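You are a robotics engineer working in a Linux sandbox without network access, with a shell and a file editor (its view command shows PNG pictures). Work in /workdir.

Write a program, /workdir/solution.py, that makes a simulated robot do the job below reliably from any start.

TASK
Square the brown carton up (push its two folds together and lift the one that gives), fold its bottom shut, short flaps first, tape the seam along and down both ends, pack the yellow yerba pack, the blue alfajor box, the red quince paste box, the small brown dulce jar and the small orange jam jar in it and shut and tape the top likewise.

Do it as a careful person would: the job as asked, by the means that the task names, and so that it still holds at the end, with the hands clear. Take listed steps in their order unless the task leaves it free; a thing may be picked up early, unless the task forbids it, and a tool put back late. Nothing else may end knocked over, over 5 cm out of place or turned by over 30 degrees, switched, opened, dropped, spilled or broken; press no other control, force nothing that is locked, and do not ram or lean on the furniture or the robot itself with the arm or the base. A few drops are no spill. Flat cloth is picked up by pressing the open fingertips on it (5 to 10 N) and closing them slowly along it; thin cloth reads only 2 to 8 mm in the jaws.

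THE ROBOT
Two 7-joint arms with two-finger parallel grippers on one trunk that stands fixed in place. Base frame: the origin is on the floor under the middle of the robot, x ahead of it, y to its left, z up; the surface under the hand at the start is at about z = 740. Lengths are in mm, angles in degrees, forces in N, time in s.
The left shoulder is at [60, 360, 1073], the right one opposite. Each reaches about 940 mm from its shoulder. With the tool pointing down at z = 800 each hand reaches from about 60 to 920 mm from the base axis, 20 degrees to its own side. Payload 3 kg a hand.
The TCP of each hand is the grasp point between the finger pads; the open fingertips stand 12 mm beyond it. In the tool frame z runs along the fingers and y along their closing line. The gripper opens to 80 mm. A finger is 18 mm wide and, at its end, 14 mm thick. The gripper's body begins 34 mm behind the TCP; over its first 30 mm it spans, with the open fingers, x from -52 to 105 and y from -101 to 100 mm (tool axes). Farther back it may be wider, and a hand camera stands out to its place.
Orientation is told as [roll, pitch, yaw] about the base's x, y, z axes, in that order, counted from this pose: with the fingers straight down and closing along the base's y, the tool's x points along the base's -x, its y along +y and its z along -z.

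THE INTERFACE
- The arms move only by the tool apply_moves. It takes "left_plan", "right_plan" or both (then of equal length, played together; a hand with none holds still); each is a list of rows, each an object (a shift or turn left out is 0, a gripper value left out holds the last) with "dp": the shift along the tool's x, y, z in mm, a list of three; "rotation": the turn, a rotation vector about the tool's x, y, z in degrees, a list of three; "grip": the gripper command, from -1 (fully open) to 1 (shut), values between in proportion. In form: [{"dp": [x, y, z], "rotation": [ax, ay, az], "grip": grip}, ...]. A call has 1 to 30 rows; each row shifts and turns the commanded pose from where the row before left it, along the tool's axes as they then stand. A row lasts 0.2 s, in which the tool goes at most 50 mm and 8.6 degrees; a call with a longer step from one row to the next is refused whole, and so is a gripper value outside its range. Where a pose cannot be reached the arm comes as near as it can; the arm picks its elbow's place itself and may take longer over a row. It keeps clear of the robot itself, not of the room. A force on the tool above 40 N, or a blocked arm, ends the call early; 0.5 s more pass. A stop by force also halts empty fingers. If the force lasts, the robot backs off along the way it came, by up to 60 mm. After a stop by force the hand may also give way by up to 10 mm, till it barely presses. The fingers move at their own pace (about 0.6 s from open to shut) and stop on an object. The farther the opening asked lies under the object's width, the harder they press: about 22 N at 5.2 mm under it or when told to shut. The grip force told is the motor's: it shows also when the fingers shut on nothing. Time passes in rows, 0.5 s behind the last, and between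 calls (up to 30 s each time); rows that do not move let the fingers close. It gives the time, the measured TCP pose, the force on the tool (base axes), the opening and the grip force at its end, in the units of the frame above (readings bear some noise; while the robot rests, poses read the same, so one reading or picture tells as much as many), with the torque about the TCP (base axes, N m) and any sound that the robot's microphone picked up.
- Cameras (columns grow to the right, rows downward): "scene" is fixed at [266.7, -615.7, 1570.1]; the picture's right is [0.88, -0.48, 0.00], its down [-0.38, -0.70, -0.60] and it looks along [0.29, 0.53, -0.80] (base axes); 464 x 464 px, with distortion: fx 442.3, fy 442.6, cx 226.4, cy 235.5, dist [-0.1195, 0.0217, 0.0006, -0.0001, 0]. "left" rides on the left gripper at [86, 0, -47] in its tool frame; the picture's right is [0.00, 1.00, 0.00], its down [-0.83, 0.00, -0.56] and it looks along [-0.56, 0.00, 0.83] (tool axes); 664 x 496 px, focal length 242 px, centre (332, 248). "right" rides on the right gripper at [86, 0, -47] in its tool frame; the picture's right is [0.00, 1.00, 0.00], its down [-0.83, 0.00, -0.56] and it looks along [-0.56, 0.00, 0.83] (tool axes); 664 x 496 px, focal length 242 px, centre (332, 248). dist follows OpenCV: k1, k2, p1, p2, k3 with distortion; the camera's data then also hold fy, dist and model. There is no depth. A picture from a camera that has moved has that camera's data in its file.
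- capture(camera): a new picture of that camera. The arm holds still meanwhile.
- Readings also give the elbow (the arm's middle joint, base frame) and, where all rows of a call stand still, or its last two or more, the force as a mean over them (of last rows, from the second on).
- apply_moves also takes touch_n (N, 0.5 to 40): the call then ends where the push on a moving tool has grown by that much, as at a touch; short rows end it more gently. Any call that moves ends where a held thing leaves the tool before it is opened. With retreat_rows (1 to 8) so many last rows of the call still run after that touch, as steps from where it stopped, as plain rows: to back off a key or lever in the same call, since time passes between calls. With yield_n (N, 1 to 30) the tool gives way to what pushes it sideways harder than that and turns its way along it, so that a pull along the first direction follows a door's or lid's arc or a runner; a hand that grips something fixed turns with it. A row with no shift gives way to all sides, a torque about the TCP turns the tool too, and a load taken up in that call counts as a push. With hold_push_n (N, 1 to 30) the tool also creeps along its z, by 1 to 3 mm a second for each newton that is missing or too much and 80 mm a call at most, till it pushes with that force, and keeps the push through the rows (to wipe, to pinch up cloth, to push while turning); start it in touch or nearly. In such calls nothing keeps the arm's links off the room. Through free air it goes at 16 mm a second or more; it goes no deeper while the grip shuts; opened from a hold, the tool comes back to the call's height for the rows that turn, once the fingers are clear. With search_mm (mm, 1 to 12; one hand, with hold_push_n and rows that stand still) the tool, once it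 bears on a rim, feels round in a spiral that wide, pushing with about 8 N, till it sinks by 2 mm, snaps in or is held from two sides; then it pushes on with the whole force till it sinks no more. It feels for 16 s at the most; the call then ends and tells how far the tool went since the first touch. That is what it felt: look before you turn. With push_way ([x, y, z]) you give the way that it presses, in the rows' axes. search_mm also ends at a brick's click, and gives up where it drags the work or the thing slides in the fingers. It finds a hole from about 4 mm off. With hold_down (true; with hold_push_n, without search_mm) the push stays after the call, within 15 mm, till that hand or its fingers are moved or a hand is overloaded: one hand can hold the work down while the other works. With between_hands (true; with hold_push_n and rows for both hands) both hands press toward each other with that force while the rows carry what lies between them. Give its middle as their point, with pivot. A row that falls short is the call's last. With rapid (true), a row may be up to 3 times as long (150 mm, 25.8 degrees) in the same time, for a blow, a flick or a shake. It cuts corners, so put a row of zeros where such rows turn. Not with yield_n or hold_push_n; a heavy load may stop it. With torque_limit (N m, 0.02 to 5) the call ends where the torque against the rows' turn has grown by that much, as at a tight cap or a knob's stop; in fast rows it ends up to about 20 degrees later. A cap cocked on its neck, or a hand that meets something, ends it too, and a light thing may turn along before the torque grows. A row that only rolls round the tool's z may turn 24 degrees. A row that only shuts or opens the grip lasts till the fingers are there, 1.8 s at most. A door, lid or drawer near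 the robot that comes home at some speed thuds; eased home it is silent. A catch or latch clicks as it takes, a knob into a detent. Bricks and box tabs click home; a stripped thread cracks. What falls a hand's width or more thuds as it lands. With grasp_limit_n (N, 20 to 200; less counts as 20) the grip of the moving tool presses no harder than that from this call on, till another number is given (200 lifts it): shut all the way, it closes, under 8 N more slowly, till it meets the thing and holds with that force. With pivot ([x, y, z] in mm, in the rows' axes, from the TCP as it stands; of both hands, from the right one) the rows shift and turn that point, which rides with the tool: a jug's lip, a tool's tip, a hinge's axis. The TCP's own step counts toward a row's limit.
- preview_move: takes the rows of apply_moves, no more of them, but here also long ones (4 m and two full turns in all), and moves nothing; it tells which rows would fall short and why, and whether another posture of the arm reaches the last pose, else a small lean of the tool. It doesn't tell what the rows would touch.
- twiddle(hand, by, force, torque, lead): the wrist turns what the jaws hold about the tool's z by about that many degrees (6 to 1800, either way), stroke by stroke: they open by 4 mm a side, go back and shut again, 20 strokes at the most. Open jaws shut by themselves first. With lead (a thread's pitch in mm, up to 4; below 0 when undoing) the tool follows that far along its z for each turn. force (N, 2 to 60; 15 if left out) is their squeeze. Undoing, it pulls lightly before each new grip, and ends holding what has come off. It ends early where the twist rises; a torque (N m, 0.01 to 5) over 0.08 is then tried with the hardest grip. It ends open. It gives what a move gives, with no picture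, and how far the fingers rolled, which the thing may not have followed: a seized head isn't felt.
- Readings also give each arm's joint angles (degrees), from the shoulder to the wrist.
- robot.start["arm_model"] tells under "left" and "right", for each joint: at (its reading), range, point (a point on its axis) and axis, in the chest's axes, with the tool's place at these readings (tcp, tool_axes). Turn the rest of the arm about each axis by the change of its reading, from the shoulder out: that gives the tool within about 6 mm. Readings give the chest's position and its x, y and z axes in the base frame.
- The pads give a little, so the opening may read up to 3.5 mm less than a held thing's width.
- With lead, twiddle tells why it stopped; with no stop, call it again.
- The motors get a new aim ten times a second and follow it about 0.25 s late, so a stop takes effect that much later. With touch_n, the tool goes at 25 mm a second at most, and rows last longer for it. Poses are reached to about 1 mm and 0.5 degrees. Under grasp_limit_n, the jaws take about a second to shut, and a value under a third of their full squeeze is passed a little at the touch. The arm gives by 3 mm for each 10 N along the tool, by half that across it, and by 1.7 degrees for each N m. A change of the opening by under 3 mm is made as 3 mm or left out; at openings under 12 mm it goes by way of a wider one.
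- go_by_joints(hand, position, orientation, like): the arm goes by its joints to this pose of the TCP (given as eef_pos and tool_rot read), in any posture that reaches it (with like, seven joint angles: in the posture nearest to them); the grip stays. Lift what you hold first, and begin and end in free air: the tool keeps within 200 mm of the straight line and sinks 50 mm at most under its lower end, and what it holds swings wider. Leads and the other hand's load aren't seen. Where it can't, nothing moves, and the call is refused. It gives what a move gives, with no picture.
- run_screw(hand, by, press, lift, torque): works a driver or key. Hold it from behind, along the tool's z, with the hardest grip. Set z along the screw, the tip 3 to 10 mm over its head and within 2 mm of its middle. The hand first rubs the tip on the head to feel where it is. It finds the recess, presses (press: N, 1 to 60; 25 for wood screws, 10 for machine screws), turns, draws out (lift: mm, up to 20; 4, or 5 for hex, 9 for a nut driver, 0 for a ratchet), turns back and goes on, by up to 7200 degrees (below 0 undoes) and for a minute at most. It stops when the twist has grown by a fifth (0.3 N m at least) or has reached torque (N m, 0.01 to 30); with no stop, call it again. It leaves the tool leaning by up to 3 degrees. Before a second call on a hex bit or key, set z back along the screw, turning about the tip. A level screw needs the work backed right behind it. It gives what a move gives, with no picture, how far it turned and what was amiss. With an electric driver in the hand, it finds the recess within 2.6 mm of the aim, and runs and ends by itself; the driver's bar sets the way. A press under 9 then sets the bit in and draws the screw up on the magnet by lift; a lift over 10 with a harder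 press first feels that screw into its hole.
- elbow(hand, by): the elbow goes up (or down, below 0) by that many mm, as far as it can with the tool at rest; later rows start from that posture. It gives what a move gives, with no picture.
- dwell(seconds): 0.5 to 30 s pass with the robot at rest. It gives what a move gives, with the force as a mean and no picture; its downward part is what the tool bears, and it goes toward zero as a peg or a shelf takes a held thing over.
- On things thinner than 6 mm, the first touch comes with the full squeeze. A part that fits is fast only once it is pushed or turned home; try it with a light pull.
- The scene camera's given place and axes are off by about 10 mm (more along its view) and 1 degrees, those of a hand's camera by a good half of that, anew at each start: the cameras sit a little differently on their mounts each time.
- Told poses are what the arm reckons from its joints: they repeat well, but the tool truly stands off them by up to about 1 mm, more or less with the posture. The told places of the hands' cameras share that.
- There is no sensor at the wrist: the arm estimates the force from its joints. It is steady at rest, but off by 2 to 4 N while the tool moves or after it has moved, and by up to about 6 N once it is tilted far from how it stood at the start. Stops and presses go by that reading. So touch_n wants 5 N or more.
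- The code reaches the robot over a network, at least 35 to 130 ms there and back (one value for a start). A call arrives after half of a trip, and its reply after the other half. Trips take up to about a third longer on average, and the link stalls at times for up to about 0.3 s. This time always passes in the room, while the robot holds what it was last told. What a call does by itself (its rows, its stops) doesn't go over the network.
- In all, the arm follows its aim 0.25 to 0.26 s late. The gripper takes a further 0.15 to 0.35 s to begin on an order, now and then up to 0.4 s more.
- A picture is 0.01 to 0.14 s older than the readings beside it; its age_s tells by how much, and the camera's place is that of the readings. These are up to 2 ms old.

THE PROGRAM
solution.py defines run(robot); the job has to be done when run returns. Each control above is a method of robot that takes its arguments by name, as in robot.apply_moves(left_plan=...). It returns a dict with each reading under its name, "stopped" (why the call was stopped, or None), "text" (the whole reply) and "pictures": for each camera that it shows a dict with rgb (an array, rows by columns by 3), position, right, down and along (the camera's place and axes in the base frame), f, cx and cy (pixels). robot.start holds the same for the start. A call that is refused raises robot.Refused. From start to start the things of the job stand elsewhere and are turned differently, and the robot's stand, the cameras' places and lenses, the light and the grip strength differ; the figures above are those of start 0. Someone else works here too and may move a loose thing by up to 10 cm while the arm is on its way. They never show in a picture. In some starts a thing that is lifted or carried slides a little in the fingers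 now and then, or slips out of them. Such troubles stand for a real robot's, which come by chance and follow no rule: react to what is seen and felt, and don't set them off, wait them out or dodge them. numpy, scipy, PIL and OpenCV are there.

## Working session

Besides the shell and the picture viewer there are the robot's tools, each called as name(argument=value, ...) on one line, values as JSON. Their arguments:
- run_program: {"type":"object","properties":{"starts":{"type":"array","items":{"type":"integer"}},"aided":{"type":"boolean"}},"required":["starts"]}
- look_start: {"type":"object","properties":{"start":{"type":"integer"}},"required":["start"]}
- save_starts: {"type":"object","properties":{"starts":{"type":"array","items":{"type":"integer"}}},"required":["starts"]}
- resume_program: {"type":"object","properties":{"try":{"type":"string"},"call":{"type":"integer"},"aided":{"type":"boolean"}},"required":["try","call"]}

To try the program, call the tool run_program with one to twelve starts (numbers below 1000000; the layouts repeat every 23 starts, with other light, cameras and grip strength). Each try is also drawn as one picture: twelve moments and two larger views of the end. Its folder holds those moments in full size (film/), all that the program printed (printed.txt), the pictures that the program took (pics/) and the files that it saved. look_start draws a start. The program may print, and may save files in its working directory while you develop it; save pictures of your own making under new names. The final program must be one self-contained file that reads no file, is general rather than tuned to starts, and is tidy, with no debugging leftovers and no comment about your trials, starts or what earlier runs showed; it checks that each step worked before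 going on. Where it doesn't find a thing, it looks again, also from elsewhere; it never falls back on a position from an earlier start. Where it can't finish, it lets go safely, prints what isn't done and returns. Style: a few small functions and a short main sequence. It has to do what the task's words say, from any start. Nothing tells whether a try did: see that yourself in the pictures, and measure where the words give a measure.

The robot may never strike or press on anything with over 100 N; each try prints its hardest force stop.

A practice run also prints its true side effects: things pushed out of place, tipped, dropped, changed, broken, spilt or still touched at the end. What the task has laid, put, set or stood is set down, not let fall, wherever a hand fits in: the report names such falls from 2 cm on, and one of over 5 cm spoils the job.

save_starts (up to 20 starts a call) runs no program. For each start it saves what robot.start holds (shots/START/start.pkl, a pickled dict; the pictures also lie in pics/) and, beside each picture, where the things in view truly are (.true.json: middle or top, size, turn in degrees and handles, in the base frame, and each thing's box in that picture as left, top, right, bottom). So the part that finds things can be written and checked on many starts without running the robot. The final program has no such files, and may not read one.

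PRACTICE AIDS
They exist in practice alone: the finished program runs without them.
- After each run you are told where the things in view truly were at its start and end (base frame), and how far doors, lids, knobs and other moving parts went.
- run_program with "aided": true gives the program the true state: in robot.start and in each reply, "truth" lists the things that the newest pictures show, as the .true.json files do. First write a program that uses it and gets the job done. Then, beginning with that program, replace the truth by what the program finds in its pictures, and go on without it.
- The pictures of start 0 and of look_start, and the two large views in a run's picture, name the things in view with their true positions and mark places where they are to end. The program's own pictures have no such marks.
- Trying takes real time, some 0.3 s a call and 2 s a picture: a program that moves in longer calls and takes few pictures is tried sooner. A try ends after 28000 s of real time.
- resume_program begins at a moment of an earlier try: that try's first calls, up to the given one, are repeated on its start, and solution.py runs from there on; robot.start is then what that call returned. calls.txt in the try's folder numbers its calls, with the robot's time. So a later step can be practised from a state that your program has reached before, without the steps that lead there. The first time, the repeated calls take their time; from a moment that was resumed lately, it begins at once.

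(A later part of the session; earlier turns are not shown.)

```bash
cd /workdir/dev; cat src/d_scene.py src/e_plans.py
```

```text
# ---------------------------------------------------------------- knowing where things are

# places of the left and the right camera for looking round: x, y, z, yaw and pitch of the hand
LOOKOUTS = [((400, 200, 1250, 0, 15), (400, -300, 1250, 0, 15)), ((580, 20, 1200, 70, 0), (560, -600, 1200, 90, 10)),
            ((580, 200, 1170, 0, 15), (500, -600, 1170, 0, 15)), ((600, 400, 1200, -90, 10), (540, -130, 1200, -70, 0)),
            ((520, 100, 1180, -40, -10), (520, -400, 1180, 10, -12)), ((380, 180, 1130, -30, -10), (380, -330, 1130, 20, -10))]


class Scene:
    """The robot's idea of the table and of what is on it."""

    def __init__(self, rig):
        self.rig, self.cameras = rig, {hand: Camera() for hand in HANDS}
        self.things = {thing.name: thing for thing in inventory()}
        self.carton, self.gun = self.things['carton'], self.things['tape gun']
        self.edge, self.top = 250, TABLE + 220      # until it is surveyed, the table counts as full
        self.held = {}                              # hand: the thing, where the hand took it, and its width

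    def others(self, *left_out):
        return [thing for thing in self.things.values() if thing.on_table and thing not in left_out]

    def blocks(self, *left_out, table=True):
        top = [block(np.eye(4), (self.edge, 1400), (-1100, 600), (600, self.top))]
        return top * table + [block(*extent) for thing in self.others(*left_out) for extent in thing.boxes()]

    def look(self, hand):
        rig, other = self.rig, other_hand(hand)
        view = View(self.cameras[hand], rig.robot.capture(camera=hand)['pictures'][hand])
        gap = rig.opening[hand] / 2
        own = [np.vstack([box((-11, 11), side * (gap + np.array([-3, 17])), [14]),
                          box((-13, 15), side * (gap + np.array([-3, 30])), [-38])]) for side in (-1, 1)]
        centres, radii = balls(other, rig.q[other], rig.load[other])
        view.mask_robot([apply(rig.pose[hand], points) for points in own + [box((-20, 0), (-100, 100), (-36, -34))]],
                        np.column_stack([centres, radii + 12]))
        return view

    def look_round(self):
        views = []
        for places in LOOKOUTS:
            poses = [place(x, y, z, yaw) @ ry(pitch) @ DOWN @ shift(-86, 0, 47) for x, y, z, yaw, pitch in places]
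            self.rig.travel([(40, {hand: [pose] for hand, pose in zip(HANDS, poses)})], self.blocks())
            views += [self.look(hand) for hand in HANDS]
        return views

    def survey(self):
        self.rig.grip(HANDS, 80)
        views = self.look_round()
        calibrate(views, list(self.cameras.values()))
        lines = box(range(120, 600, 2), range(-700, 300, 20), [TABLE]).reshape(240, -1, 3)
        pale = sum(pick(view.likeness('pale'), view.project(lines)) for view in views).mean(1)
        self.edge = 126 + 2 * int(np.argmax(pale[6:] - pale[:-6]))
        for thing in self.things.values():
            self.find(thing, views)
        self.top = TABLE

    def watch(self, thing, hands=HANDS, turn=0):
        """Pictures of a thing from above and from the side of each hand."""
        x, y, z = thing.middle()
        wide, height, plan = thing is self.carton, max(2 * z - TABLE + 90, TABLE + 320), {}
        for hand in hands:
            yaw = {'left': -110, 'right': 70}[hand] * wide + turn
            poses = [place(x, y, height, yaw + aside) @ shift(-60 - 170 * wide - back) @ ry(-15 * wide) @ DOWN
                     for back in (0, 100) for aside in (0, 20, -20, 40, -40, 60, -60)]
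            plan[hand] = [next((pose for pose in poses if margin_of(hand, [pose], self.blocks()) > 12), poses[0])]
        self.approach([(40, plan)], 80)
        return [self.look(hand) for hand in hands]

    def spot(self, thing, views, anywhere):
        """Fits a thing to the views, leaving out what other things hide."""
        for view in views:
            def distance(item): return norm(item.middle() - view.pose[:3, 3])
            screens = [other for other in self.others(thing) if other.middle()[2] > TABLE + 12
                       and (anywhere or distance(other) < distance(thing))]
            view.hidden = view.robot | view.cover([apply(frame, box(*spans)) for other in screens for frame, *spans in other.boxes()])
        area = box(range(self.edge - 20, self.edge + 780, 6), range(-950, 450, 6), [0])[:, :2] if anywhere else None
        return locate(views, thing.colour, thing.model, np.eye(4) if thing.pose is None else thing.pose, thing.shape, area, thing.turn)

    def find(self, thing, views=None, hands=HANDS):
        """Brings a thing's place and shape up to date, looking again from elsewhere if need be. Returns the views."""
        for attempt in range(4):
            if attempt or not views:
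                views = self.look_round() if thing.pose is None or attempt == 3 else self.watch(thing, hands, (0, 30, -30)[attempt])
            found = [] if thing.pose is None else [self.spot(thing, views, False)]
            if not found or found[0][2] < 0.6:
                found.append(self.spot(thing, views, True))
            pose, shape, quality = max(found, key=lambda result: result[2])
            if quality > (0.25 if thing.name == 'leaflet' else 0.45):
                thing.pose, thing.shape, thing.on_table = pose, shape, True
                return views
        raise Trouble(f'the {thing.name} is not to be found')

    def expect(self, pose=None, model=None, shape=None):
        """Looks for the carton as a step should have left it. Returns the views."""
        carton = self.carton
        before = carton.pose, carton.model, carton.shape
        carton.pose, carton.model, carton.shape = (old if new is None else new for old, new in zip(before, (pose, model, shape)))
        try:
            return self.find(carton)
        except Trouble:
            carton.pose, carton.model, carton.shape = before
            raise

    def approach(self, strokes, opening, *touched, kept=()):
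        """Takes the hands round everything to where the strokes begin; empty ones are set to the opening."""
        empty = [hand for hand in joined(strokes) if hand not in (*kept, *self.held)]
        if empty:
            self.rig.grip(empty, opening)
        self.rig.travel(strokes, self.blocks(), self.blocks(*touched), kept)

    def reach(self, strokes, opening):
        """Approaches the carton, and makes sure that it has not been moved meanwhile."""
        carton, seen = self.carton, self.carton.pose
        self.approach(strokes, opening, carton)
        views = [self.look(hand) for hand in HANDS]
        pose, _, quality = self.spot(carton, views, False)
        if quality < 0.4:
            pose, _, quality = self.spot(carton, views, True)
        if quality > 0.4 and apart(pose, seen) > 12:
            self.find(carton)
            require(apart(carton.pose, seen) < 8, 'the carton has been moved')
            self.approach(strokes, opening, carton)

    def choose_site(self, places, costs, tasks, spheres, slide=None):
        """The best of the places (x, y, yaw) for tasks made in the carton's frame: clear of all things, and in reach."""
        def margins(site):
            if slide is not None:
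                gaps = [least_gap(swept([blend(self.carton.pose, site, f)], slide), things) for f in np.linspace(0, 1, 9)]
                yield 30 + 3 * (min(gaps) - min(gaps[0], 10))
            for k, strokes in enumerate(list(tasks)):       # the task that turned a place down last is tried first
                tasks.insert(0, tasks.pop(k))
                yield 1.5 * best_courses(at(site, strokes), everything)[0] + 3

        things, everything = self.blocks(self.carton, table=False) + BODY[1:], self.blocks(self.carton)
        spheres = np.vstack([spheres] + [swept(poses, HAND_BALLS) for task in tasks for poses in joined(task).values()])
        sites = [place(x, y, TABLE, yaw) for x, y, yaw in places]
        hopes = np.array([min(least_gap(swept([site], spheres), things), 30) for site in sites]) - costs
        best, chosen = -999, None
        for k in np.argsort(-hopes):
            value = hopes[k]
            for margin in margins(sites[k]) if value > best else ():
                value = min(value, margin - costs[k])
                if value <= best:
                    break
            if value > best:
                best, chosen = value, sites[k]
        return chosen


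# ---------------------------------------------------------------- strokes, mostly in the carton's frame

def skin(parts):
    """Balls without size all over convex parts."""
    points = [a + (b - a) * f for corners in parts for a in corners[::2] for b in corners[1::2] for f in np.linspace(0, 1, 9)]
    return np.insert(np.unique(np.round(np.array(points) / 10) * 10, axis=0), 3, 0, 1)


def drag_strokes(start, end):
    """The open right fingertips press on the flat carton and draw it along."""
    way = [blend(start, end, f) @ shift(0, -80, 18.5) @ DOWN for f in np.linspace(0, 1, 5)]
    return [(25, {'right': [raised(way[0], 90), raised(way[0], 20)]}), (4, {'right': way[:1]}), (12, {'right': way[1:]}),
            (40, {'right': [raised(way[-1], 90)]})]


def slid(angle):
    return 60 * (1 - cos(min(angle, 90)))


def stop_pose(angle, gap=0, up=0):
    """The edges of both left fingertips against the fold that stays on the table."""
    lean = max(3, angle - 58)
    return shift(0, 120 - slid(angle) + gap, 1.9 + 22 * sin(lean) + up) @ rx(-lean) @ rz(-90) @ DOWN @ shift(9, 0, -12)


def straddle(angle, gap=0, up=0):
    """The outer finger of the open right hand behind the fold that rises, the inner one over the wall next to it."""
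    press = np.interp(angle, (45, 75, 90, 110, 150), (0.5, 3, 5, 4, -1))
    height = 160 * sin(max(angle, 2)) + 3.5 - press + up
    return shift(0, -120 - slid(angle) - 160 * cos(angle) - gap, height) @ rx(8) @ DOWN @ shift(0, 40, -12)


def squaring_strokes(start):
    """Both folds are pushed together and one is lifted; then the right hand takes it past square, so that it stays."""
    def both(*stations): return {'left': [stop_pose(*s) for s in stations], 'right': [straddle(*s) for s in stations]}
    push = [(a, np.interp(a, (0, 2, 6, 15, 30, 60), (-1, -7, -8, -5, -3, 0))) for a in (0, 2, 6, 15, 30, 45, 60, 75, 85, 93)]
    return at(shift(0, slid(start)), [
        (25, both((start, 12, 100), (start, 12, 14))), (5, both((start, 12), *(s for s in push if s[0] >= start))),
        (20, {'left': [stop_pose(93, 25, 25), stop_pose(80, 70, 130), stop_pose(70, 150, 230)]}),
        (6, {'right': [straddle(a) for a in (100, 110, 122)]}), (2.5, {'right': [straddle(a) for a in (127, 132)]}),
        (8, {'right': [straddle(a, 0, 2.5) for a in (120, 110, 100, 90)] + [straddle(80, 0, 8), straddle(75, 10, 12)]}),
        (40, {'right': [straddle(75, 10, 110)]})])


def carrying_strokes(start, end, size, contact, roll, turn, slant):
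    """The fingertips of both hands clamp a box of this size, carry it while turning it about y, and set it down."""
    def clamp(*stations):
        frames = [blend(start, end, f) @ shift(*apply(shift(0, 0, z) @ ry(turn * f), (0, 0, contact))) for f, z, _ in stations]
        return pair(frames, [shift(0, size[1] / 2 + gap + 9 * abs(sin(lean))) @ ry(roll + turn * f) @ rx(lean - 90) @ rz(90)
                             @ DOWN @ shift(0, 0, -12) for f, _, gap in stations for lean in [slant * cos(roll + turn * f)]])
    first, top, last = size[2] / 2, np.hypot(size[0] * (turn > 0), size[2]) / 2 + 15, size[0 if turn == 90 else 2] / 2
    near, away, press = clamp((0, first, 22)), clamp((1, last - 1, 22)), -4.5 if turn else -3.5
    return [(40, {hand: [raised(near[hand][0], 130), *near[hand]] for hand in HANDS}), (8, clamp((0, first, 6))),
            (3, clamp((0, first, press))), (15, clamp((0, top, press))),
            (20, clamp(*((f, top, press) for f in np.linspace(0, 1, 13)), (1, last + 8, press))),
            (3, clamp((1, last - 1, press))), (6, away), (40, {hand: [raised(away[hand][0], 130)] for hand in HANDS})]


def standing_up_strokes(tube, angle, end):
    start = tube @ shift(0, -115 * cos(angle) / sin(angle))
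    return carrying_strokes(start, end @ rz(-90), (260, 247, 167), 32, -45, 90, 14)


def shifting_strokes(start, end):
    return carrying_strokes(start, end, (247, 167, 184), 66, -180, 0, 55)


def flipping_strokes():
    return carrying_strokes(np.eye(4), np.eye(4), (247, 167, 184), 25, -180, 180, 14)


def sliding_strokes(start, end, height, camera):
    """The left hand pinches a standing long flap and slides the carton along."""
    way = [blend(start, end, f) @ shift(0, 81.75, height + 62) @ rz(camera) @ DOWN for f in np.linspace(0, 1, 9)]
    return [(20, {'left': [raised(way[0], 70), way[0]]}), (15, {'left': way[1:]}), (30, {'left': [raised(way[-1], 70)]})]


def on_flap(half, hinge, r, angle, across=0):
    """A point on the outside of the flap that is hinged at y = half and folded in by the angle."""
    return shift(across, half, hinge) @ rx(angle) @ shift(0, 2, r) @ rx(-angle)


def end_push(r, angle, lean, camera, height, across):
    """The inner finger of the open hand on a short flap; y points to that end, and the camera to x = camera."""
    return on_flap(121.5, height - 2, r, angle, across) @ rx(-lean) @ shift(0, 50, 11) @ rz(90 + 90 * camera) @ DOWN


def bridge(angle):
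    """The outer finger of the open hand on a short top flap, the other one reaching over the middle."""
    return on_flap(121.5, UPRIGHT - 2, 70 + max(angle, 0) / 30, angle, -50) @ shift(0, -41 - angle / 15) @ ry(6) @ DOWN @ shift(8, 0, -11)


def side_push(r, angle, height, lean):
    """Both fingertips on the left long flap."""
    edge = np.interp(angle, (30, 90), (9, -7))
    return on_flap(81.75, height + 2, r, angle) @ rx(-lean) @ rz(-90) @ DOWN @ shift(edge, 0, -11)


def bottom_ends_strokes():
    """The short bottom flaps go far in, so that they stay down by themselves."""
    way = [end_push(*s, 1, BOTTOM_UP, -10) for s in ((60, -30, 30), (55, 0, 30), (55, 30, 30), (48, 50, 30), (48, 70, 30),
                                                     (48, 90, 30), (45, 120, 30), (42, 130, 25), (38, 140, 20), (35, 150, 15))]
    return [(25, pair(rz(-90), [raised(way[0], 110), way[0]])), (6, pair(rz(-90), way[1:])),
            (10, pair(rz(-90), way[-2:4:-1] + [shift(0, 30, 110) @ way[3]]))]


def bottom_sides_strokes():
    way = [side_push(r, a, BOTTOM_UP, 30) for r, a in ((60, -30), (55, 0), (55, 30), (52, 60), (48, 80), (48, 91))]
    return [(25, pair(np.eye(4), [raised(way[0], 90), way[0]])), (7, pair(np.eye(4), way[1:])),
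            (12, pair(np.eye(4), way[-2:1:-1] + [shift(0, 50, 90) @ way[2]]))]


def spreading_strokes():
    """Fingertips inside the long top flaps bend them outwards."""
    def inside(angle):
        return shift(0, 81.75, UPRIGHT + 2) @ rx(-angle) @ shift(0, -2, 58) @ rx(angle - 18) @ rz(-90) @ DOWN @ shift(-9, 0, -12)
    return [(20, pair(np.eye(4), [shift(0, 80, 90) @ inside(-12), raised(inside(-12), 50), inside(-12)])),
            (7, pair(np.eye(4), [inside(a) for a in np.linspace(0, 68, 6)])),
            (15, pair(np.eye(4), [inside(34), inside(5), raised(inside(5), 90)]))]


def top_ends_strokes():
    """The left hand folds the far short flap and comes down on the near one, which the right hand folds and leaves."""
    stations = ((-18, -18, 66, -8), (0, 0, 66, -8), (20, 20, 64, -3), (40, 40, 60, 2), (40, 70, 52, 8), (40, 97, 45, 12),
                (65, 97, 45, 12), (88, 97, 45, 12))
    plan = {'left': [rz(-90) @ bridge(far) for far, *_ in stations],
            'right': [rz(90) @ end_push(r, near, lean, -1, UPRIGHT, -12) for _, near, r, lean in stations]}
    return [(20, {hand: [raised(poses[0], 70), poses[0]] for hand, poses in plan.items()}), (7, part(plan, 1)),
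            (10, {'right': [shift(*d) @ plan['right'][-1] for d in ((-10, -5, 30), (-20, -55, 75), (-20, -150, 115))]})]


def top_sides_strokes():
    """The right long flap takes the short ones over from the left hand, which then folds the other long flap.

    The fingertips rub down the flaps as they push, which keeps the carton from sliding away.
    """
    def pushes(lean, *stations): return [side_push(r, angle, UPRIGHT, lean) for r, angle in stations]
    def back(lean): return pushes(lean, (48, 70), (48, 50), (48, 30)) + [shift(0, 60, 100) @ side_push(58, 20, UPRIGHT, lean)]
    fold = (72, -50), (75, -30), (72, -10), (66, 10), (61, 30), (58, 45), (54, 70), (48, 89)
    right, left, held = [rz(180) @ pose for pose in pushes(42, *fold)], pushes(25, *fold), rz(-90) @ bridge(88)
    return [(25, {'right': [shift(0, -20, 90) @ right[0], right[0]]}), (8, {'right': right[1:6]}),
            (12, {'left': [shift(0, 10, 50) @ held, shift(0, 80, 130) @ held, raised(left[0], 90)]}), (8, {'right': right[6:]}),
            (8, {'left': left}), (12, {'left': back(25), 'right': [rz(180) @ pose for pose in back(42)]})]


# the hand leans so that the handle lies against its camera; the roll's weight would turn the gun in the fingers otherwise
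GUN_GRASP = shift(-38, -17, 29) @ ry(-19) @ DOWN
GUN_BALLS = np.array([(-138, -17, 29, 20), (-100, -17, 29, 20), (35, 9, 29, 60), (95, -20, 29, 42), (135, -42, 29, 36)], float)


def taping_strokes(height, press=0, longer=0):
    """The gun's roller goes up the far end, along the seam and down the near end, where the blade cuts the tape.

    On the ends the aim goes ever deeper, because the handle gives way in the fingers. The open left fingertips
    hold both long flaps down: first ahead of the gun and then, having let it by, behind it.
    """
    def gun(*stations):
        return {'right': [shift(x, 0, height + 3.75 + z) @ ry(90 - tilt) @ rx(90) @ shift(-141.5 - longer, 50.5, -29) @ GUN_GRASP
                          for x, z, tilt in stations]}

    def hold(*stations): return {'left': [shift(x, y, height + z) @ DOWN for x, y, z in stations]}
    return [(25, hold((-80, 0, 100), (-80, 0, 70))), (8, hold((-80, 0, 7.75))),
            (20, gun((150, 40, 0), (150, -42, 0))), (6, gun((126 - press, -42, 0), (118 - press, -6, 0))),
            (5, gun((118, 5, 0), (117, 21, 0), (108, 21, 0))), (1.5, gun((108, 2, 0))),
            (8, hold((-80, 0, 7.75))), (8, gun((102, 9.5, 0), (40, 9.5, 0))),
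            (20, hold((-80, 0, 55), (-80, 0, 100), (-60, 190, 110))), (10, gun((-90, 8.5, 30), (-112, 5, 55))),
            (25, hold((60, 190, 110), (60, 50, 60), (60, 0, 35))), (8, hold((60, 0, 7.75))),
            (5, gun((-124, 5, 62), (-140, 3, 65), (-138, -8, 65))), (6, gun((-122, -12, 65), (-114, -40, 65))),
            (4, gun((-113, -42, 45))), (10, gun((-165, -40, 42), (-175, 30, 42))), (20, hold((60, 0, 35), (40, 60, 100)))]


# where each good is let down (x, tilt); how it may be held (y, pitch, side); how the shut fingers then shove it
# (x, z, tilt), and how far they open to press it against the end
BOX_HOLDS = ((-8, 12, -1), (-8, 12, 1), (0, 25, -1), (0, 25, 1))
PACKING = {'yerba pack': ((-38, -22), BOX_HOLDS, ((0, 46, 0), (-12, 46, -8)), 80),
           'alfajor box': ((24, 10), BOX_HOLDS, ((-24, 52, -10), (14, 46, 0)), 70),
           'quince box': ((-24, -10), BOX_HOLDS, ((10, 41, 0), (-12, 41, 0)), 0),
           'dulce jar': ((15, 0), ((30, 25, -1), (-30, -5, 1)), (), 0),
           'jam jar': ((15, 0), ((-30, -5, -1), (30, 25, 1)), (), 0)}
GRIP_DEPTH = 5


def slot(x, z, tilt, y, pitch, side):
    """The left hand in the carton, closing along it, with its camera to the side and the fingers swung to x by the tilt."""
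    return shift(x, y * side, z) @ ry(-tilt) @ rz(-90 * side) @ ry(pitch) @ DOWN


def packing_strokes(name, hold):
    (x, tilt), (_, _, width, height) = PACKING[name][0], GOODS[name]
    z = 3.5 + (height - GRIP_DEPTH) * cos(tilt) + width / 2 * abs(sin(tilt))
    return [(20, {'left': [slot(0, 290, 0, *hold), slot(0, 120, 0, *hold), slot(x, z + 14, tilt, *hold)]}),
            (3, {'left': [slot(x, z - 4, tilt, *hold)]}), (15, {'left': [slot(x / 2, height + 40, 0, *hold)]}),
            (30, {'left': [slot(0, 120, 0, *hold), slot(0, 270, 0, 0, 18, hold[2])]})]


def shoving_strokes(name, side):
    behind, against = PACKING[name][2]
    way = [slot(*station, -8, 12, side) for station in ((behind[0], GOODS[name][3] + 30, behind[2]), behind, against)]
    return [(10, {'left': way[:2]}), (5, {'left': way[2:]})]
```

```bash
cd /workdir/dev; cat src/f_steps.py
```

```text
# ---------------------------------------------------------------- the steps

def scatter(xs, ys, yaws):
    return np.random.default_rng(0).uniform(*np.array([xs, ys, yaws]).T, (1200, 3))


def squaring_site(scene):
    """Where the flat carton can be opened and taken up; the place where it lies is preferred."""
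    here = np.array([*scene.carton.pose[:2, 3], heading(scene.carton.pose)])
    places = np.vstack([here, scatter((max(scene.edge + 70, 420), 700), (-330, -50), (-30, 30))])
    costs = 0.03 * norm((places - here) * [1, 1, 3]) + 8 * (np.arange(len(places)) > 0) + 0.1 * np.maximum(510 - places[:, 0], 0)
    tube = shift(0, -slid(90))
    room = np.vstack([swept([shift(0, -slid(a))], skin(tube_parts(a)[:1])) for a in (2, 135)])
    return scene.choose_site(places, costs, [squaring_strokes(0), standing_up_strokes(tube, 80, tube @ rz(90))[:4]], room,
                             skin(tube_parts(2)[:1]))


def make_room(scene):
    for _ in range(3):
        site = squaring_site(scene)
        if apart(site, scene.carton.pose) < 8:
            return
        strokes = drag_strokes(scene.carton.pose, site)
        scene.reach(strokes, 80)
        scene.rig.follow(strokes)
        scene.expect(site)


def square(scene):
    rig, carton = scene.rig, scene.carton
    scene.expect()
    if carton.shape[0] < 10:
        make_room(scene)
    if carton.shape[0] < 68:
        start = carton.shape[0] * (carton.shape[0] > 10)
        strokes = at(carton.pose, squaring_strokes(start))
        scene.reach(strokes, 80)
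        rig.grip(['left'], 50)
        rig.follow(strokes[:4])
        rig.move(strokes[4][1], strokes[4][0], touch_n=8)
        rig.follow(strokes[5:])
        scene.expect(carton.pose @ shift(0, slid(start) - slid(90)), shape=(80,))
    require(68 <= carton.shape[0] < 110, 'the carton has not stayed square')


def carry(scene, strokes, opening):
    rig = scene.rig
    scene.reach(strokes, opening)
    rig.follow(strokes[:2])
    free = rig.force['left'] - rig.force['right']
    rig.follow(strokes[2:3])
    require(norm(rig.force['left'] - rig.force['right'] - free) > 6, 'the hands do not hold the carton')
    rig.follow(strokes[3:])


def stand_up(scene):
    carton = scene.carton
    places = scatter((max(scene.edge + 100, 450), 650), (-260, -80), (70, 100))
    costs = 0.03 * norm((places - [530, -170, 85]) * [1, 1, 3]) + 0.3 * np.maximum(scene.edge + 135 - places[:, 0], 0)
    tasks = [standing_up_strokes(rz(-90), 90, np.eye(4))[4:], bottom_ends_strokes()]
    site = scene.choose_site(places, costs, tasks, np.array([[0, 0, z, 150] for z in (30, 130)]))
    carry(scene, standing_up_strokes(carton.pose, carton.shape[0], site), 70)
    scene.expect(site, standing(BOTTOM_UP), (0, 0, 0, 0))


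def fold_bottom_ends(scene):
    strokes = at(scene.carton.pose, bottom_ends_strokes())
    scene.reach(strokes, 80)
    scene.rig.follow(strokes)
    scene.expect(shape=(0, 0, 86, 86))
    require(min(scene.carton.shape[2:]) > 60, 'a short bottom flap has not stayed down')


def working_site(scene, height):
    """Where the upper flaps can be worked; the seam points at the right shoulder, which keeps the arms apart."""
    def bearing(places): return np.degrees(np.arctan2(places[:, 1] - SHOULDER[1], places[:, 0] - SHOULDER[0]))
    carton = scene.carton
    places = scatter((max(scene.edge + 102, 390), max(scene.edge + 140, 590)), (-300, -40), (-12, 22))
    places[:, 2] += bearing(places)
    places[0] = *carton.pose[:2, 3], heading(carton.pose)
    costs = 0.02 * norm(places[:, :2] - [520, -160]) + 0.15 * np.maximum(scene.edge + 145 - places[:, 0], 0)
    costs += 0.03 * np.maximum(places[:, 2] - bearing(places) - 5, 0) ** 2 + 4 * (np.arange(len(places)) > 0)
    tasks = [taping_strokes(height)]
    if height == BOTTOM_UP:
        tasks, flaps = tasks + [bottom_sides_strokes(), shifting_strokes(np.eye(4), np.eye(4))], (0, 0, 0, 0)
    else:
        sides, flaps = top_sides_strokes(), (-70, -70, 0, 0)
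        tasks += [spreading_strokes(), top_ends_strokes() + sides[2:5:2], sides[:2],
                  *(packing_strokes(name, PACKING[name][1][0]) for name in GOODS)]
        grasps = [block(thing.pose, (-35, 35), (-108, 108), (0, 300)) for thing in scene.others() if thing.name in list(GOODS)[:3]]
        walls = skin([box((-126, 126), (-128, 128), [100])])
        costs -= [min(least_gap(swept([place(x, y, TABLE, yaw)], walls), grasps), 0) / 2 for x, y, yaw in places]
    guns = swept([pose @ inv(GUN_GRASP) for pose in joined(tasks[0])['right']], GUN_BALLS)
    room = np.vstack([guns, skin(standing(UPRIGHT)(*flaps))])
    return scene.choose_site(places, costs, tasks, room, skin(carton.model(*carton.shape)[:1]))


def slide(scene, height):
    rig, carton = scene.rig, scene.carton
    site = working_site(scene, height)
    if apart(site, carton.pose) < 8:
        return
    strokes = max((sliding_strokes(carton.pose, site, height, camera) for camera in (0, 180)),
                  key=lambda strokes: best_courses(strokes, scene.blocks(carton))[0])
    scene.reach(strokes, 45)
    rig.follow(strokes[:1])
    rig.grip(['left'], 0, 20)
    rig.follow(strokes[1:2])
    rig.grip(['left'], 30)
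    rig.follow(strokes[2:])
    scene.expect(site)
    require(apart(carton.pose, site) < 30, 'the carton has not followed the hand')


def fold_bottom_sides(scene):
    strokes = at(scene.carton.pose, bottom_sides_strokes())
    scene.reach(strokes, 50)
    scene.rig.follow(strokes)
    scene.expect(shape=(53, 53, 88, 88))
    require(min(scene.carton.shape[:2]) > 35, 'a long bottom flap has not stayed folded')


def hover(scene, thing, hand, choose, opening):
    """Brings a hand over a thing and makes sure that it is still there. Returns the chosen poses: over it, at it, ..."""
    thing.on_table = True
    for _ in range(5):
        (poses, *details), seen = choose(), thing.pose
        scene.approach([(40, {hand: poses})], opening, *scene.others(scene.things['leaflet'], scene.carton))
        scene.find(thing, [scene.look(hand)], [hand])
        if norm(thing.pose[:3, 3] - seen[:3, 3]) < 12 and apart(scene.rig.pose[hand], poses[0]) < 10:
            return [thing.pose @ inv(seen) @ pose for pose in poses], *details
    raise Trouble(f'the {thing.name} is not where it was seen')


def pick_up(scene, thing, hand, poses, width, body, limit):
    """Follows the poses, and shuts the fingers on the thing at the last but one."""
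    rig, grasp = scene.rig, poses[-2]
    rig.move({hand: poses[:-1]}, 18)
    rig.grip([hand], 0, limit)
    require(abs(rig.opening[hand] - width) < 6, f'the fingers have missed the {thing.name}')
    scene.held[hand], thing.on_table = (thing, grasp, rig.opening[hand]), False
    rig.load[hand] = [swept([inv(grasp) @ thing.pose], body)]
    rig.move({hand: poses[-1:]}, 20)


def release(scene, hand):
    rig = scene.rig
    rig.grip([hand], rig.opening[hand] + (10 if hand == 'left' else 35))
    scene.held.pop(hand)
    rig.load[hand] = ()


def put_back(scene, hand, aside=np.eye(4)):
    """Sets the held thing down where it was taken from, or aside from there."""
    rig, (thing, grasp, _) = scene.rig, scene.held[hand]
    grasp = aside @ grasp
    rig.travel([(20, {hand: [raised(grasp, 120), grasp]})], scene.blocks())
    rig.move({hand: [raised(grasp, 15)]}, 20)
    rig.move({hand: [raised(grasp, -8)]}, 4, touch_n=6)
    rig.grip([hand], rig.opening[hand] + 10)
    rig.grip([hand], 0, 20)                     # straightens what has twisted in the fingers
    release(scene, hand)
    thing.pose, thing.on_table = aside @ thing.pose, True
    rig.nudge([hand], (0, 0, 110))


def fetch_gun(scene):
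    def choose():
        return [[gun.pose @ shift(-45, -17, 160) @ DOWN, *(raised(gun.pose @ GUN_GRASP, h) for h in (60, 0, 130))]]
    gun = scene.gun
    pick_up(scene, gun, 'right', *hover(scene, gun, 'right', choose, 55), 21, GUN_BALLS, 200)


def tape_shares(views, pose, height):
    """How much of the seam, and of the way down the near and the far end, is redder than the card on both sides."""
    def redder(view, line):
        rgb = pick(view.smooth, view.project(apply(pose, line[:, None] + box([0], (-44, 0, 44), [0])))) + 0.01
        red = np.log(rgb[..., 0] / rgb[..., 1])
        return red[:, 1] - red[:, ::2].max(1) > 0.05

    ends = [box([x], [0], range(height - 30, height - 3, 2)) for x in (-124, 124)]
    lines = zip([box(range(-114, 115, 3), [0], [height + 4]), *ends], ((0, 0, 1), (-1, 0, 0), (1, 0, 0)))
    return [np.mean(np.any([redder(view, line) for view in views
                            if (apply(inv(pose), view.pose[:3, 3]) - line[0]) @ normal > 0], 0)) for line, normal in lines]


def lay_tape(scene, height):
    """One strip; the left hand keeps the flaps down and the carton in its place."""
    rig, carton = scene.rig, scene.carton
    strokes = at(carton.pose, taping_strokes(height))
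    scene.reach(strokes, 80)
    rig.follow(strokes[:2])
    require(any('rip' in rig.follow(at(carton.pose, taping_strokes(height, press)[2:4])) for press in (0, 5, 10)),
            'the tape does not stick')
    rig.follow(strokes[4:5])
    rig.move(strokes[5][1], strokes[5][0], touch_n=7)
    longer = rig.pose['right'][2, 3] - strokes[5][1]['right'][0][2, 3] - 9.5     # the touch tells how the gun is held
    rig.follow(at(carton.pose, taping_strokes(height, longer=longer))[6:])


def tape(scene, height):
    fetch_gun(scene)
    lay_tape(scene, height)
    put_back(scene, 'right')
    views = scene.expect(shape=(90, 90, 90, 90))
    require(min(scene.carton.shape[:2]) > 78, 'the tape does not hold the flaps shut')
    seam, *ends = tape_shares(views, scene.carton.pose, height)
    require(seam > 0.93 and min(ends) > 0.7, 'the tape does not run along the seam and down both ends')


def shift_for_flip(scene):
    carton = scene.carton
    places = scatter((max(scene.edge + 102, 420), max(scene.edge + 150, 600)), (-260, -100), (-10, 20))
    places[0] = *carton.pose[:2, 3], heading(carton.pose)
    costs = 0.02 * norm(places[:, :2] - places[0, :2]) + 0.15 * np.maximum(scene.edge + 145 - places[:, 0], 0)
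    walls, centre = skin(carton.model(*carton.shape)[:1]), shift(0, 0, BOTTOM_UP / 2)
    room = swept([raised(centre, 78) @ ry(turn) @ inv(centre) for turn in range(0, 181, 30)], walls)
    site = scene.choose_site(places, costs + 4 * (np.arange(len(places)) > 0), [flipping_strokes()], room, walls)
    if apart(site, carton.pose) > 8:
        carry(scene, shifting_strokes(carton.pose, site), 70)
        scene.expect(site)
        require(apart(carton.pose, site) < 30, 'the carton has not followed the hands')


def flip(scene):
    carton = scene.carton
    carry(scene, at(carton.pose, flipping_strokes()), 50)
    views = scene.expect(None, standing(UPRIGHT), (0, 0, 0, 0))
    if tape_shares(views, carton.pose, BOTTOM_UP)[0] > 0.7:
        carton.model, carton.shape = standing(BOTTOM_UP), (90, 90, 90, 90)
        raise Trouble('the carton is still bottom up')


def spread(scene):
    strokes = at(scene.carton.pose, spreading_strokes())
    scene.reach(strokes, 50)
    scene.rig.follow(strokes)
    scene.expect(shape=(-32, -32, 0, 0))
    require(max(scene.carton.shape[:2]) < -20, 'a long top flap has not stayed out of the way')


def choose_grasp(scene, thing):
    """The best way to take a good so that it can be packed: the hand's poses, the hold for the carton, and the margin."""
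    _, length, width, height = GOODS[thing.name]
    fingers = [(0, side * (width / 2 + 15), z, 10) for side in (-1, 1) for z in (3, -15)]
    hand, found = np.vstack([HAND_BALLS[HAND_BALLS[:, 2] < -20], fingers]), []
    for rank, hold in enumerate(PACKING[thing.name][1]):
        inside = best_courses(at(scene.carton.pose, packing_strokes(thing.name, hold)), [])[0]
        for yaw in range(0, 360, 180 if length > width else 20):
            for lean in range(-30, 31, 6):
                z = TRAY_FLOOR + height - GRIP_DEPTH - abs(lean) / 4
                grasp = thing.pose @ place(0, 0, z, yaw) @ rx(lean) @ ry(hold[1]) @ DOWN
                poses = [grasp @ shift(0, 0, -75), grasp, shift(-20, 10, 110) @ grasp]
                room = 10 + 2 * least_gap(swept(poses[:2], hand), scene.blocks(thing, scene.things['tray']))
                found.append((min(inside, room, 20), abs(lean) / 2 + 1.5 * rank, poses, hold))
    best, chosen = -999, None
    for hope, cost, poses, hold in sorted(found, key=lambda f: f[1] - f[0]):
        margin = min(hope, margin_of('left', poses)) if hope - cost > best else -999
        if margin - cost > best:
            best, chosen = margin - cost, (poses, hold, margin)
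    return chosen


def take(scene, thing):
    """Picks a good up with the left hand. Returns the hold for the carton."""
    _, length, width, height = GOODS[thing.name]
    poses, hold, _ = hover(scene, thing, 'left', lambda: choose_grasp(scene, thing), width + 18)
    body = np.array([(side * (length - width) / 2, 0, TRAY_FLOOR + height / 2, 40) for side in (-1, 0, 1)])
    pick_up(scene, thing, 'left', poses, width - 2, body, 20)
    return hold


def clear_the_way(scene, thing):
    """While the hand has no room at a good, the jars next to it go to the other end of the tray."""
    def merit(spot):
        gap = least_gap(np.array([[*spot, 30]]), scene.blocks(tray, table=False))
        return 10 * min(gap, 25) + norm(spot - thing.middle())

    tray = scene.things['tray']
    jars = [jar for jar in scene.others(thing) if 'jar' in jar.name and norm(jar.middle() - thing.middle()) < 110]
    for jar in sorted(jars, key=lambda jar: -jar.middle()[1]):
        if choose_grasp(scene, thing)[2] < 6:
            take(scene, jar)
            spot = max(apply(tray.pose, box(range(-50, 51, 10), range(-100, 101, 10), [40])), key=merit)
            put_back(scene, 'left', shift(*(spot - jar.middle())[:2]))


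def seen_inside(view, pose, name):
    """How well the best patch in the carton shows the top of this good."""
    colour, _, width, height = GOODS[name]
    patches = box(range(-100, 101, 5), range(-60, 61, 5), [3.5 + height])[:, None] + drum(0, 0, width / 2 - 8, [0])
    return pick(view.likeness(colour), view.project(apply(pose, patches))).mean(1).max()


def is_packed(scene, name):
    scene.rig.grip(['left'], 80)
    views = [scene.look(hand) for hand in HANDS]
    scene.find(scene.carton, views)
    return seen_inside(views[0], scene.carton.pose, name) > 0.55


def pack(scene, name):
    rig, carton, thing = scene.rig, scene.carton, scene.things[name]
    if not thing.on_table:                      # it has left the fingers in an earlier attempt, perhaps in the carton
        scene.approach(at(carton.pose, [(30, {'left': [slot(0, 270, 0, 0, 18, -1)]})]), 80)
        if is_packed(scene, name):
            return
    clear_the_way(scene, thing)
    hold = take(scene, thing)
    strokes = at(carton.pose, packing_strokes(name, hold))
    scene.approach(strokes, None, carton)
    rig.follow(strokes[:1])
    rig.move(strokes[1][1], 3, touch_n=6)
    require(rig.opening['left'] > GOODS[name][2] - 10, f'the {name} has left the fingers')
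    release(scene, 'left')
    rig.move({'left': [rig.aim['left'] @ shift(0, 0, -25)]}, 15)
    rig.follow(strokes[2:3])
    if PACKING[name][2]:
        rig.grip(['left'], 0)
        rig.follow(at(carton.pose, shoving_strokes(name, hold[2])))
        for share in (0.5, 1, 0.5):
            rig.grip(['left'], share * PACKING[name][3])
    rig.follow(strokes[3:])
    require(is_packed(scene, name), f'the {name} is not in the carton')


def fold_top(scene):
    rig, carton = scene.rig, scene.carton
    scene.expect()
    ends, sides = at(carton.pose, top_ends_strokes()), at(carton.pose, top_sides_strokes())
    scene.reach(ends + sides[2:5:2], 80)
    rig.follow(ends)
    scene.approach([(20, {'left': [rig.aim['left']]})] + sides, 50, carton, kept=['left'])
    rig.follow(sides[:4])
    rig.grip(['left'], 50)
    rig.follow(sides[4:])
    scene.expect(shape=(50, 50, 60, 60))
    require(min(carton.shape[:2]) > 25, 'a long top flap has not stayed folded')


STEPS = [('look round', Scene.survey), ('square the carton', square), ('stand it bottom up', stand_up),
         ('fold the short bottom flaps', fold_bottom_ends), ('slide it round', slide, BOTTOM_UP),
         ('fold the long bottom flaps', fold_bottom_sides), ('tape the bottom', tape, BOTTOM_UP),
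         ('set it straight', shift_for_flip), ('turn it upright', flip),
         ('slide it into reach', slide, UPRIGHT), ('open the top', spread),
         *((f'pack the {name}', pack, name) for name in GOODS), ('shut the top', fold_top),
         ('tape the top', tape, UPRIGHT)]


def let_go(scene):
    """Puts back what the hands still hold, and takes them up from the work."""
    rig = scene.rig
    rig.rest(1)
    for hand in HANDS:
        if hand in scene.held and rig.opening[hand] < scene.held[hand][2] - 6:
            release(scene, hand)
        if hand not in scene.held:
            rig.grip([hand], max(rig.opening[hand], 30))
            rig.move({hand: [rig.pose[hand] @ shift(0, 0, -20)]}, 10)
    for hand in HANDS:
        rig.nudge([hand], (0, 0, np.clip(TABLE + 300 - rig.pose[hand][2, 3], 0, 200)), step=15)
    for hand in list(scene.held):
        put_back(scene, hand)


def succeeds(scene, name, step, *details):
    """Tries a step up to four times, with a new look at the carton after each failure."""
    for attempt in range(4):
        try:
            if attempt and scene.carton.on_table:
                scene.expect()
            step(scene, *details)
            return True
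        except Trouble as trouble:
            print(f'Trying to {name}: {trouble}.')
        try:
            let_go(scene)
        except Trouble as trouble:
            print(f'Letting go: {trouble}.')
    return False


def run(robot):
    scene = Scene(Rig(robot))
    for k, step in enumerate(STEPS):
        if not succeeds(scene, *step):
            print('Not done:', ', '.join(name for name, *_ in STEPS[k:]))
            return
    print('The carton is packed and taped.')
```

```bash
cd /workdir/dev; cat src/x_dev.py; cat mock.py; cat v2.py; cat g3.py
```

```text
import json, pickle, base64, time, traceback
np.set_printoptions(suppress=True, precision=1, linewidth=200)
TRUE = {'carton': 'brown carton', 'leaflet': 'carton leaflet', 'tape gun': 'red tape gun', 'tray': 'green parts tray', 'yerba pack': 'yellow yerba pack', 'alfajor box': 'blue alfajor box',
        'quince box': 'red quince paste box', 'dulce jar': 'small brown dulce jar', 'jam jar': 'small orange jam jar'}
LOG = open('log.txt', 'w')
def log(*a): print(*a, file=LOG, flush=True)
class Spy:
    def __init__(self, robot, n):
        self.r, self.start, self.Refused, self.n, self.T, self.seen, self.pics = robot, robot.start, robot.Refused, n, {}, {}, {}
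        self.note(robot.start); self.fmax = 0
    def note(self, rep):
        self.last = rep; self.grip = rep.get('right_grip_force', getattr(self, 'grip', 0))
        for t in rep.get('truth', []): self.T[t['name']] = t; self.seen[t['name']] = self.n
    def __getattr__(self, name):
        def call(**k):
            self.n += 1; rep = getattr(self.r, name)(**k); self.note(rep)
            if name == 'capture': self.pics[self.n] = dict(self.T)
            else:
                f = [np.round(rep[h + '_wrist_force']).astype(int).tolist() for h in HANDS]; self.fmax = max(self.fmax, *norm(np.array(f)))
                heard = [l for l in rep['text'].splitlines() if l.startswith('heard')]
                log(' ', self.n, name[:5], *[str(np.round(rep[h + '_joint angles']).astype(int).tolist()).replace(' ', '') for h in HANDS if h + '_plan' in k and name == 'apply_moves'], ''.join(h[0] for h in HANDS if h + '_plan' in k) or k.get('hand', ''), *[str(x).replace(' ', '') for x in f], rep['left_opening'], rep['right_opening'], (rep['stopped'] or '')[:150], *heard)
            return rep
        return call
def flaps(T):
    return ' '.join(n.split()[3][0].upper() + n.split()[2][0] + f"{t['now']:.0f}" for n, t in sorted(T.items(), key=lambda i: i[0].split()[::-1]) if n.startswith('brown carton') and n.endswith('flap') and 'now' in t) + \
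        ''.join(f" w{t['now']:.0f}" for n, t in T.items() if n == 'brown carton left wall' and 'now' in t)
_spot, _find = Scene.spot, Scene.find
def spot(self, thing, views, anywhere):
    RECORDS.append(dict(dump(self, 0), name=thing.name, anywhere=anywhere, truth=dict(self.rig.robot.T), seen=dict(self.rig.robot.seen), views=[v.tag for v in views]))
    r = _spot(self, thing, views, anywhere); self.qs.append(round(float(r[2]), 2)); return r
RECORDS, _look = [], Scene.look
def look(self, hand):
    v = _look(self, hand); v.tag = (len(self.rig.robot.pics), hand, cv2.imencode('.png', v.robot)[1].tobytes()); return v
Scene.look = look
def find(self, thing, views=None, hands=HANDS):
    self.qs = []; spy = self.rig.robot
    try: return _find(self, thing, views, hands)
    finally:
        t = spy.T.get(TRUE[thing.name]); err = ''
        if t and thing.pose is not None:
            d = apply(inv(thing.pose), t['centre'])[:2]; a = wrap(t['yaw'] - heading(thing.pose), 180)
            if thing.name == 'carton':
                if thing.model is tube_parts: a = wrap(a + 90, 180)
                else:
                    w = [apply(inv(thing.pose), spy.T[n]['centre'])[:2] for n in ('brown carton', 'brown carton back wall', 'brown carton left wall', 'brown carton right wall') if spy.n - spy.seen.get(n, -9) < 2]
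                    d = np.mean([p - np.sign(p) * ([0, 81.75] if abs(p[1]) > abs(p[0]) else [121.75, 0]) for p in w], 0) if w else d
            err = f"err {d} {0 if 'jar' in thing.name else a:.1f}" + (f" age{spy.n - spy.seen[t['name']]}" if spy.n - spy.seen[t['name']] > 1 else '')
        log('F', spy.n, thing.name, None if thing.pose is None else np.round([*thing.pose[:2, 3], heading(thing.pose)]), np.round(thing.shape) if len(thing.shape) else '', self.qs, err, flaps(spy.T) if thing.name == 'carton' else '')
Scene.spot, Scene.find = spot, find
_cs = Scene.choose_site
def cs(self, *a):
    s = _cs(self, *a); log('SITE', np.round([*s[:2, 3], heading(s)])); return s
Scene.choose_site = cs
_move = Rig.move
def _loud_move(self, plan, *a, **k):
    try: return _move(self, plan, *a, **k)
    except Trouble: log('TROUBLE', [l[:260] for l in self.reply['text'].splitlines() if 'short' in l or 'stop' in l][:2], self.q['left'].round(), self.q['right'].round(), [np.round(self.gaps(h, self.q[h][None], [])).ravel().tolist() for h in HANDS]); raise
Rig.move = _loud_move
def dump(scene, k):
    return dict(k=k, n=scene.rig.robot.n, edge=scene.edge, cams={h: (c.mount, c.gain) for h, c in scene.cameras.items()}, things={n: (t.pose if t.on_table or n == 'carton' else None, t.shape) for n, t in scene.things.items()},
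                last={n: t.pose for n, t in scene.things.items()}, height=None if scene.carton.model is tube_parts else scene.carton.model(0, 0, 0, 0)[0][:, 2].max(), aim=scene.rig.aim)
def restore(scene, S):
    scene.edge, scene.top = S['edge'], TABLE; scene.rig.aim = S['aim']
    for h, c in scene.cameras.items(): c.mount, c.gain = S['cams'][h]
    for n, t in scene.things.items(): t.pose, t.shape = S['things'][n]; t.on_table = t.pose is not None
    if S['height']: scene.carton.model = standing(int(S['height']))
def logged(f):
    def g(*a):
        r = f(*a); log('V', f.__name__, np.round(np.array(r, float), 2).tolist()); return r
    return g
tape_shares, seen_inside = logged(tape_shares), logged(seen_inside)
def in_hand(rig):
    if not IN_HAND: return
    spy = rig.robot; spy.capture(camera='right'); t = spy.T['red tape gun']; G = inv(rig.pose['right'] @ inv(GUN_GRASP))
    log('G', spy.n, apply(G, t['centre']) - [0, 0, 29], apply(G, t['handles'][0]) - [-93, -17, 29], 'grip', spy.grip)
_follow = Rig.follow
def follow(self, strokes):
    heard = _follow(self, strokes)
    if len(self.load['right']) and any('right' in plan for _, plan in strokes): in_hand(self)
    return heard
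Rig.follow = follow
_reach = Scene.reach
def reach(self, *a):
    self.qs = []; _reach(self, *a); log('R', self.qs)
Scene.reach = reach
RESUME, LAST, IN_HAND = None, 99, True
def run(robot):
    S = RESUME and pickle.loads(base64.b64decode(RESUME))
    spy = Spy(robot, S['n'] if S else 0); scene = Scene(Rig(spy)); t0 = time.time()
    if S: restore(scene, S)
    def loud(step):
        def f(*a):
            try: step(*a)
            except Trouble as e: log('RETRY', spy.n, e); raise
        return f
    try:
        for k, (name, step, *details) in enumerate(STEPS):
            if S and k < S['k']: continue
            if k > LAST: break
            pickle.dump(dump(scene, k), open(f'state{k}.pkl', 'wb')); log('STEP', k, name, spy.n); spy.fmax = 0
            require(succeeds(scene, name, loud(step), *details), 'gave up')
            log('DONE', k, f'fmax {spy.fmax:.0f}')
        print('all done', spy.n, round(time.time() - t0))
    except Exception as e:
        log('FAILED', '' if isinstance(e, Trouble) else traceback.format_exc()[-900:]); print('failed at', name, spy.n, repr(e)[:200])
        for c in ('left', 'right', 'scene'): spy.capture(camera=c)
    open('npics.txt', 'w').write(str(len(spy.pics)))
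    pickle.dump(RECORDS, open('records.pkl', 'wb'))
_ts = taping_strokes
def taping_strokes(height, press=0, longer=0):
    if longer or press: log('L', press, round(longer, 1))
    return _ts(height, press, longer)
import sys,json,time,numpy as np
SRC='/workdir/dev/src/'
for f in ('a_base','b_cam','c_things','d_scene','e_plans','f_steps'): exec(compile(open(SRC+f+'.py').read(),f,'exec'))
np.set_printoptions(suppress=True,precision=1,linewidth=200)
import pickle,warnings; warnings.simplefilter('ignore')
LAY=json.load(open('/workdir/dev/layouts.json'))
class Mock:
    class Refused(Exception): pass
    def __init__(s,start):
        S=pickle.load(open(f'/workdir/shots/{start}/start.pkl','rb')); s.q={h:np.array(S[h+'_joint angles']) for h in HANDS}
        s.p={h:sided(h,joint_frames(s.q[h][None])[0,-1]) for h in HANDS}; s.o={h:80. for h in HANDS}; s.start=s.rep(); s.n=0; s.low=99
    def rep(s,stop=None):
        r={'stopped':stop,'text':'heard rip'}
        for h in HANDS:
            e=Rotation.from_matrix((s.p[h]@DOWN)[:3,:3]).as_euler('xyz',degrees=True)
            r.update({h+'_eef_pos':s.p[h][:3,3],h+'_tool_rot':e,h+'_joint angles':s.q[h],h+'_wrist_force':[0,0,0],h+'_opening':s.o[h]})
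        return r
    def apply_moves(s,left_plan=None,right_plan=None,**k):
        s.n+=1
        P={h:r for h,r in (('left',left_plan),('right',right_plan)) if r}
        for i in range(len(next(iter(P.values())))):
            for h,rows in P.items():
                r=rows[i]
                if 'grip' in r: s.o[h]=40*(1-r['grip']); continue
                p=s.p[h]@shift(*r['dp'])@spin(r['rotation']); q=joint_courses(h,s.q[h][None],[p])[0,0]
                s.note('lim',np.minimum(q-LOW,HIGH-q).min()); s.note('jerk',35-np.abs(q-s.q[h]).max())
                s.p[h],s.q[h]=p,q
            g=ball_gaps(*balls('left',s.q['left']),*balls('right',s.q['right'])); s.note('hh',g[HAND:,HAND:].min()); g[HAND:,HAND:]=99; s.note('arm',g.min()-12)
        return s.rep()
    def note(s,k,v):
        if hasattr(s,'G'): k=s.step+':'+k; s.G[k]=min(s.G.get(k,99),round(v))
    def dwell(s,seconds): return s.rep()
    def go_by_joints(s,hand,position,orientation,like):
        s.n+=1; s.q[hand]=np.array(like); s.p[hand]=sided(hand,joint_frames(s.q[hand][None])[0,-1]); return s.rep()
def survey(self):
    L=LAY[str(self.start)]; self.edge=L['edge']
    if self.rig: self.rig.robot.rig=self.rig
    for n,t in self.things.items(): t.pose=place(*L[n][:2],TABLE,L[n][2]); t.on_table=True; self.top=TABLE
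def find(self,thing,views=None,hands=HANDS):
    if not views: self.watch(thing,hands)
Scene.look=lambda s,h:None; Scene.find=find; require=lambda c,t:(None if c or 'reach' not in t else print(' OUT',end='')); tape_shares=lambda *a:[0,0,0]; seen_inside=lambda *a:1; Scene.spot=lambda s,t,v,a:(t.pose,t.shape,1)
STEPS[0]=('look',survey)
_cs=Scene.choose_site
def cs(self,places,costs,tasks,spheres,slide=None):
    t=time.time(); s=_cs(self,places,costs,list(tasks),spheres,slide); plans=[joined(k) for k in tasks]; B=self.blocks(self.carton,table=False)
    g=min([least_gap(swept([s],spheres),B)]+[least_gap(swept([s@p for p in P],HAND_BALLS),B) for pl in plans for P in pl.values()])
    m=[round(best_courses(at(s,k),self.blocks(self.carton))[0]) for k in tasks]
    print(f'  ({s[0,3]:.0f} {s[1,3]:.0f} {heading(s):.0f}) g{g:.0f} m{m[:4]+[min(m[4:])] if len(m)>4 else m} {time.time()-t:.0f}s'.replace(', ',','),end='',flush=True)
    return s
Scene.choose_site=cs
_cg=choose_grasp
def choose_grasp(sc,th):
    r=_cg(sc,th); l=np.degrees(np.arcsin(r[0][1][2,1]))
    if (r[2]<15 or abs(l)>7) and getattr(sc,'said',0)!=(th.name,round(r[2])): print(f' [{th.name[:3]} {r[2]:.0f} l{l:.0f}]',end=''); sc.said=(th.name,round(r[2]))
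    return r
_succ=succeeds
def succeeds(scene,name,*a):
    scene.rig.robot.step=str([s[0] for s in STEPS].index(name)); return _succ(scene,name,*a)
if __name__=='__main__':
  for st in map(int,sys.argv[1:]):
    Scene.start=st; r=Mock(st); r.G={}; t=time.time(); print(st,LAY[str(st)]['edge'],end=''); run(r); print({k:g for k,g in r.G.items() if g<8},f'{time.time()-t:.0f}s')
from rp import *
def edges(views, pose):
    out=[]
    for yaw in (-90, 90):
        hinges = [pose @ rz(yaw) @ shift(0, 122, BOTTOM_UP - 3) @ rx(angle) for angle in range(70, 111, 2)]
        points = np.array([apply(hinge, box(range(-40, 41, 10), [0], (75, 87))) for hinge in hinges])
        light = np.log([pick(view.smooth, view.project(points)).sum(-1) + 0.03 for view in views])
        c=np.median(light[..., ::2] - light[..., 1::2], -1).min(0); out.append(c.max())
    return out
res={0:[],1:[]}
for d in sorted(glob.glob('/workdir/runs/07[246]_*')):
    try:
      for r in records(os.path.basename(d),['carton']):
        if r['height']!=181 or r['anywhere'] or len(r['views'])!=2: continue
        T=r['truth']; g=lambda n:T['brown carton %s bottom flap'%n]['now']
        if g('front')>20: continue
        sc,V=setup(r); P=true_pose(r,sc.carton.pose)
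        if P is None: continue
        cam=[apply(inv(P),v.pose[:3,3]) for v in V]
        if min(norm(c[:2]) for c in cam)<270 or abs(heading(P))<60 or abs(cam[0][2]-cam[1][2])>3 or cam[0][2]<340: continue
        res[int(g('left')>60)]+=[(round(float(e),2),d[-11:],r['n']) for e in edges(V,P)]
    except Exception as e: print(d,repr(e)[:60])
print('standing',len(res[0]),sorted(res[0])[::-1][:6]); print('folded',len(res[1]),sorted(res[1])[:6])
from mock import *
def why(strokes,blocks):
    m,C=best_courses(strokes,blocks); out=[]
    for h,c in C.items():
        lim=np.minimum(c-LOW,HIGH-c); k=np.unravel_index(lim.argmin(),lim.shape); ce,r=balls(h,c)
        out.append(f"{h[0]} q{k[1]+1}:{lim.min():.0f}@{k[0]}/{len(c)} j{36-.8*np.abs(np.diff(c,axis=0)).max():.0f} s{c[:,3].min()-35:.0f} o{clearance(ce[:,ELBOW:HAND],r[ELBOW:HAND],blocks+BODY).min()-8:.0f}")
    if len(C)==2:
        g=ball_gaps(*balls('left',C['left']),*balls('right',C['right'])); g[:,HAND:,HAND:]=99; k=np.unravel_index(g.argmin(),g.shape); out.append(f'arm{g.min()-12:.0f}@{tuple(map(int,k))}')
    return f'{m:.0f} '+' '.join(out)
def world(l):
    sc=Scene(Rig(Mock(0))); sc.start=l; survey(sc); return sc
if __name__=='__main__':
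  for l,site in ((17,(408,-172,49)),(17,(420,-200,30)),(0,(500,-170,30)),(3,(542,-236,27)),(14,(545,-240,20)),(1,(600,-180,20))):
    sc=world(l); Bk=sc.blocks(sc.carton); S=place(*site[:2],TABLE,site[2]); print(l,site)
    print('  tape',why(at(S,taping_strokes(181)),Bk))
    for name,T,size in (('long',np.eye(4),(247,167,184)),('ends',rz(-90),(167,247,184))):
        for d in (1,-1): print('  ',name,d,why(at(S@T,turning_strokes(np.eye(4),np.eye(4),size,25,-180*d,180*d)),Bk))
def staged(l,h):
    sc=world(l); s=json.load(open(f'/workdir/dev/sites/{l}.json'))[str(h)]; sc.carton.pose=place(*s[:2],TABLE,s[2]); sc.carton.model=standing(h); sc.carton.shape=(45,45,88,88); return sc
```

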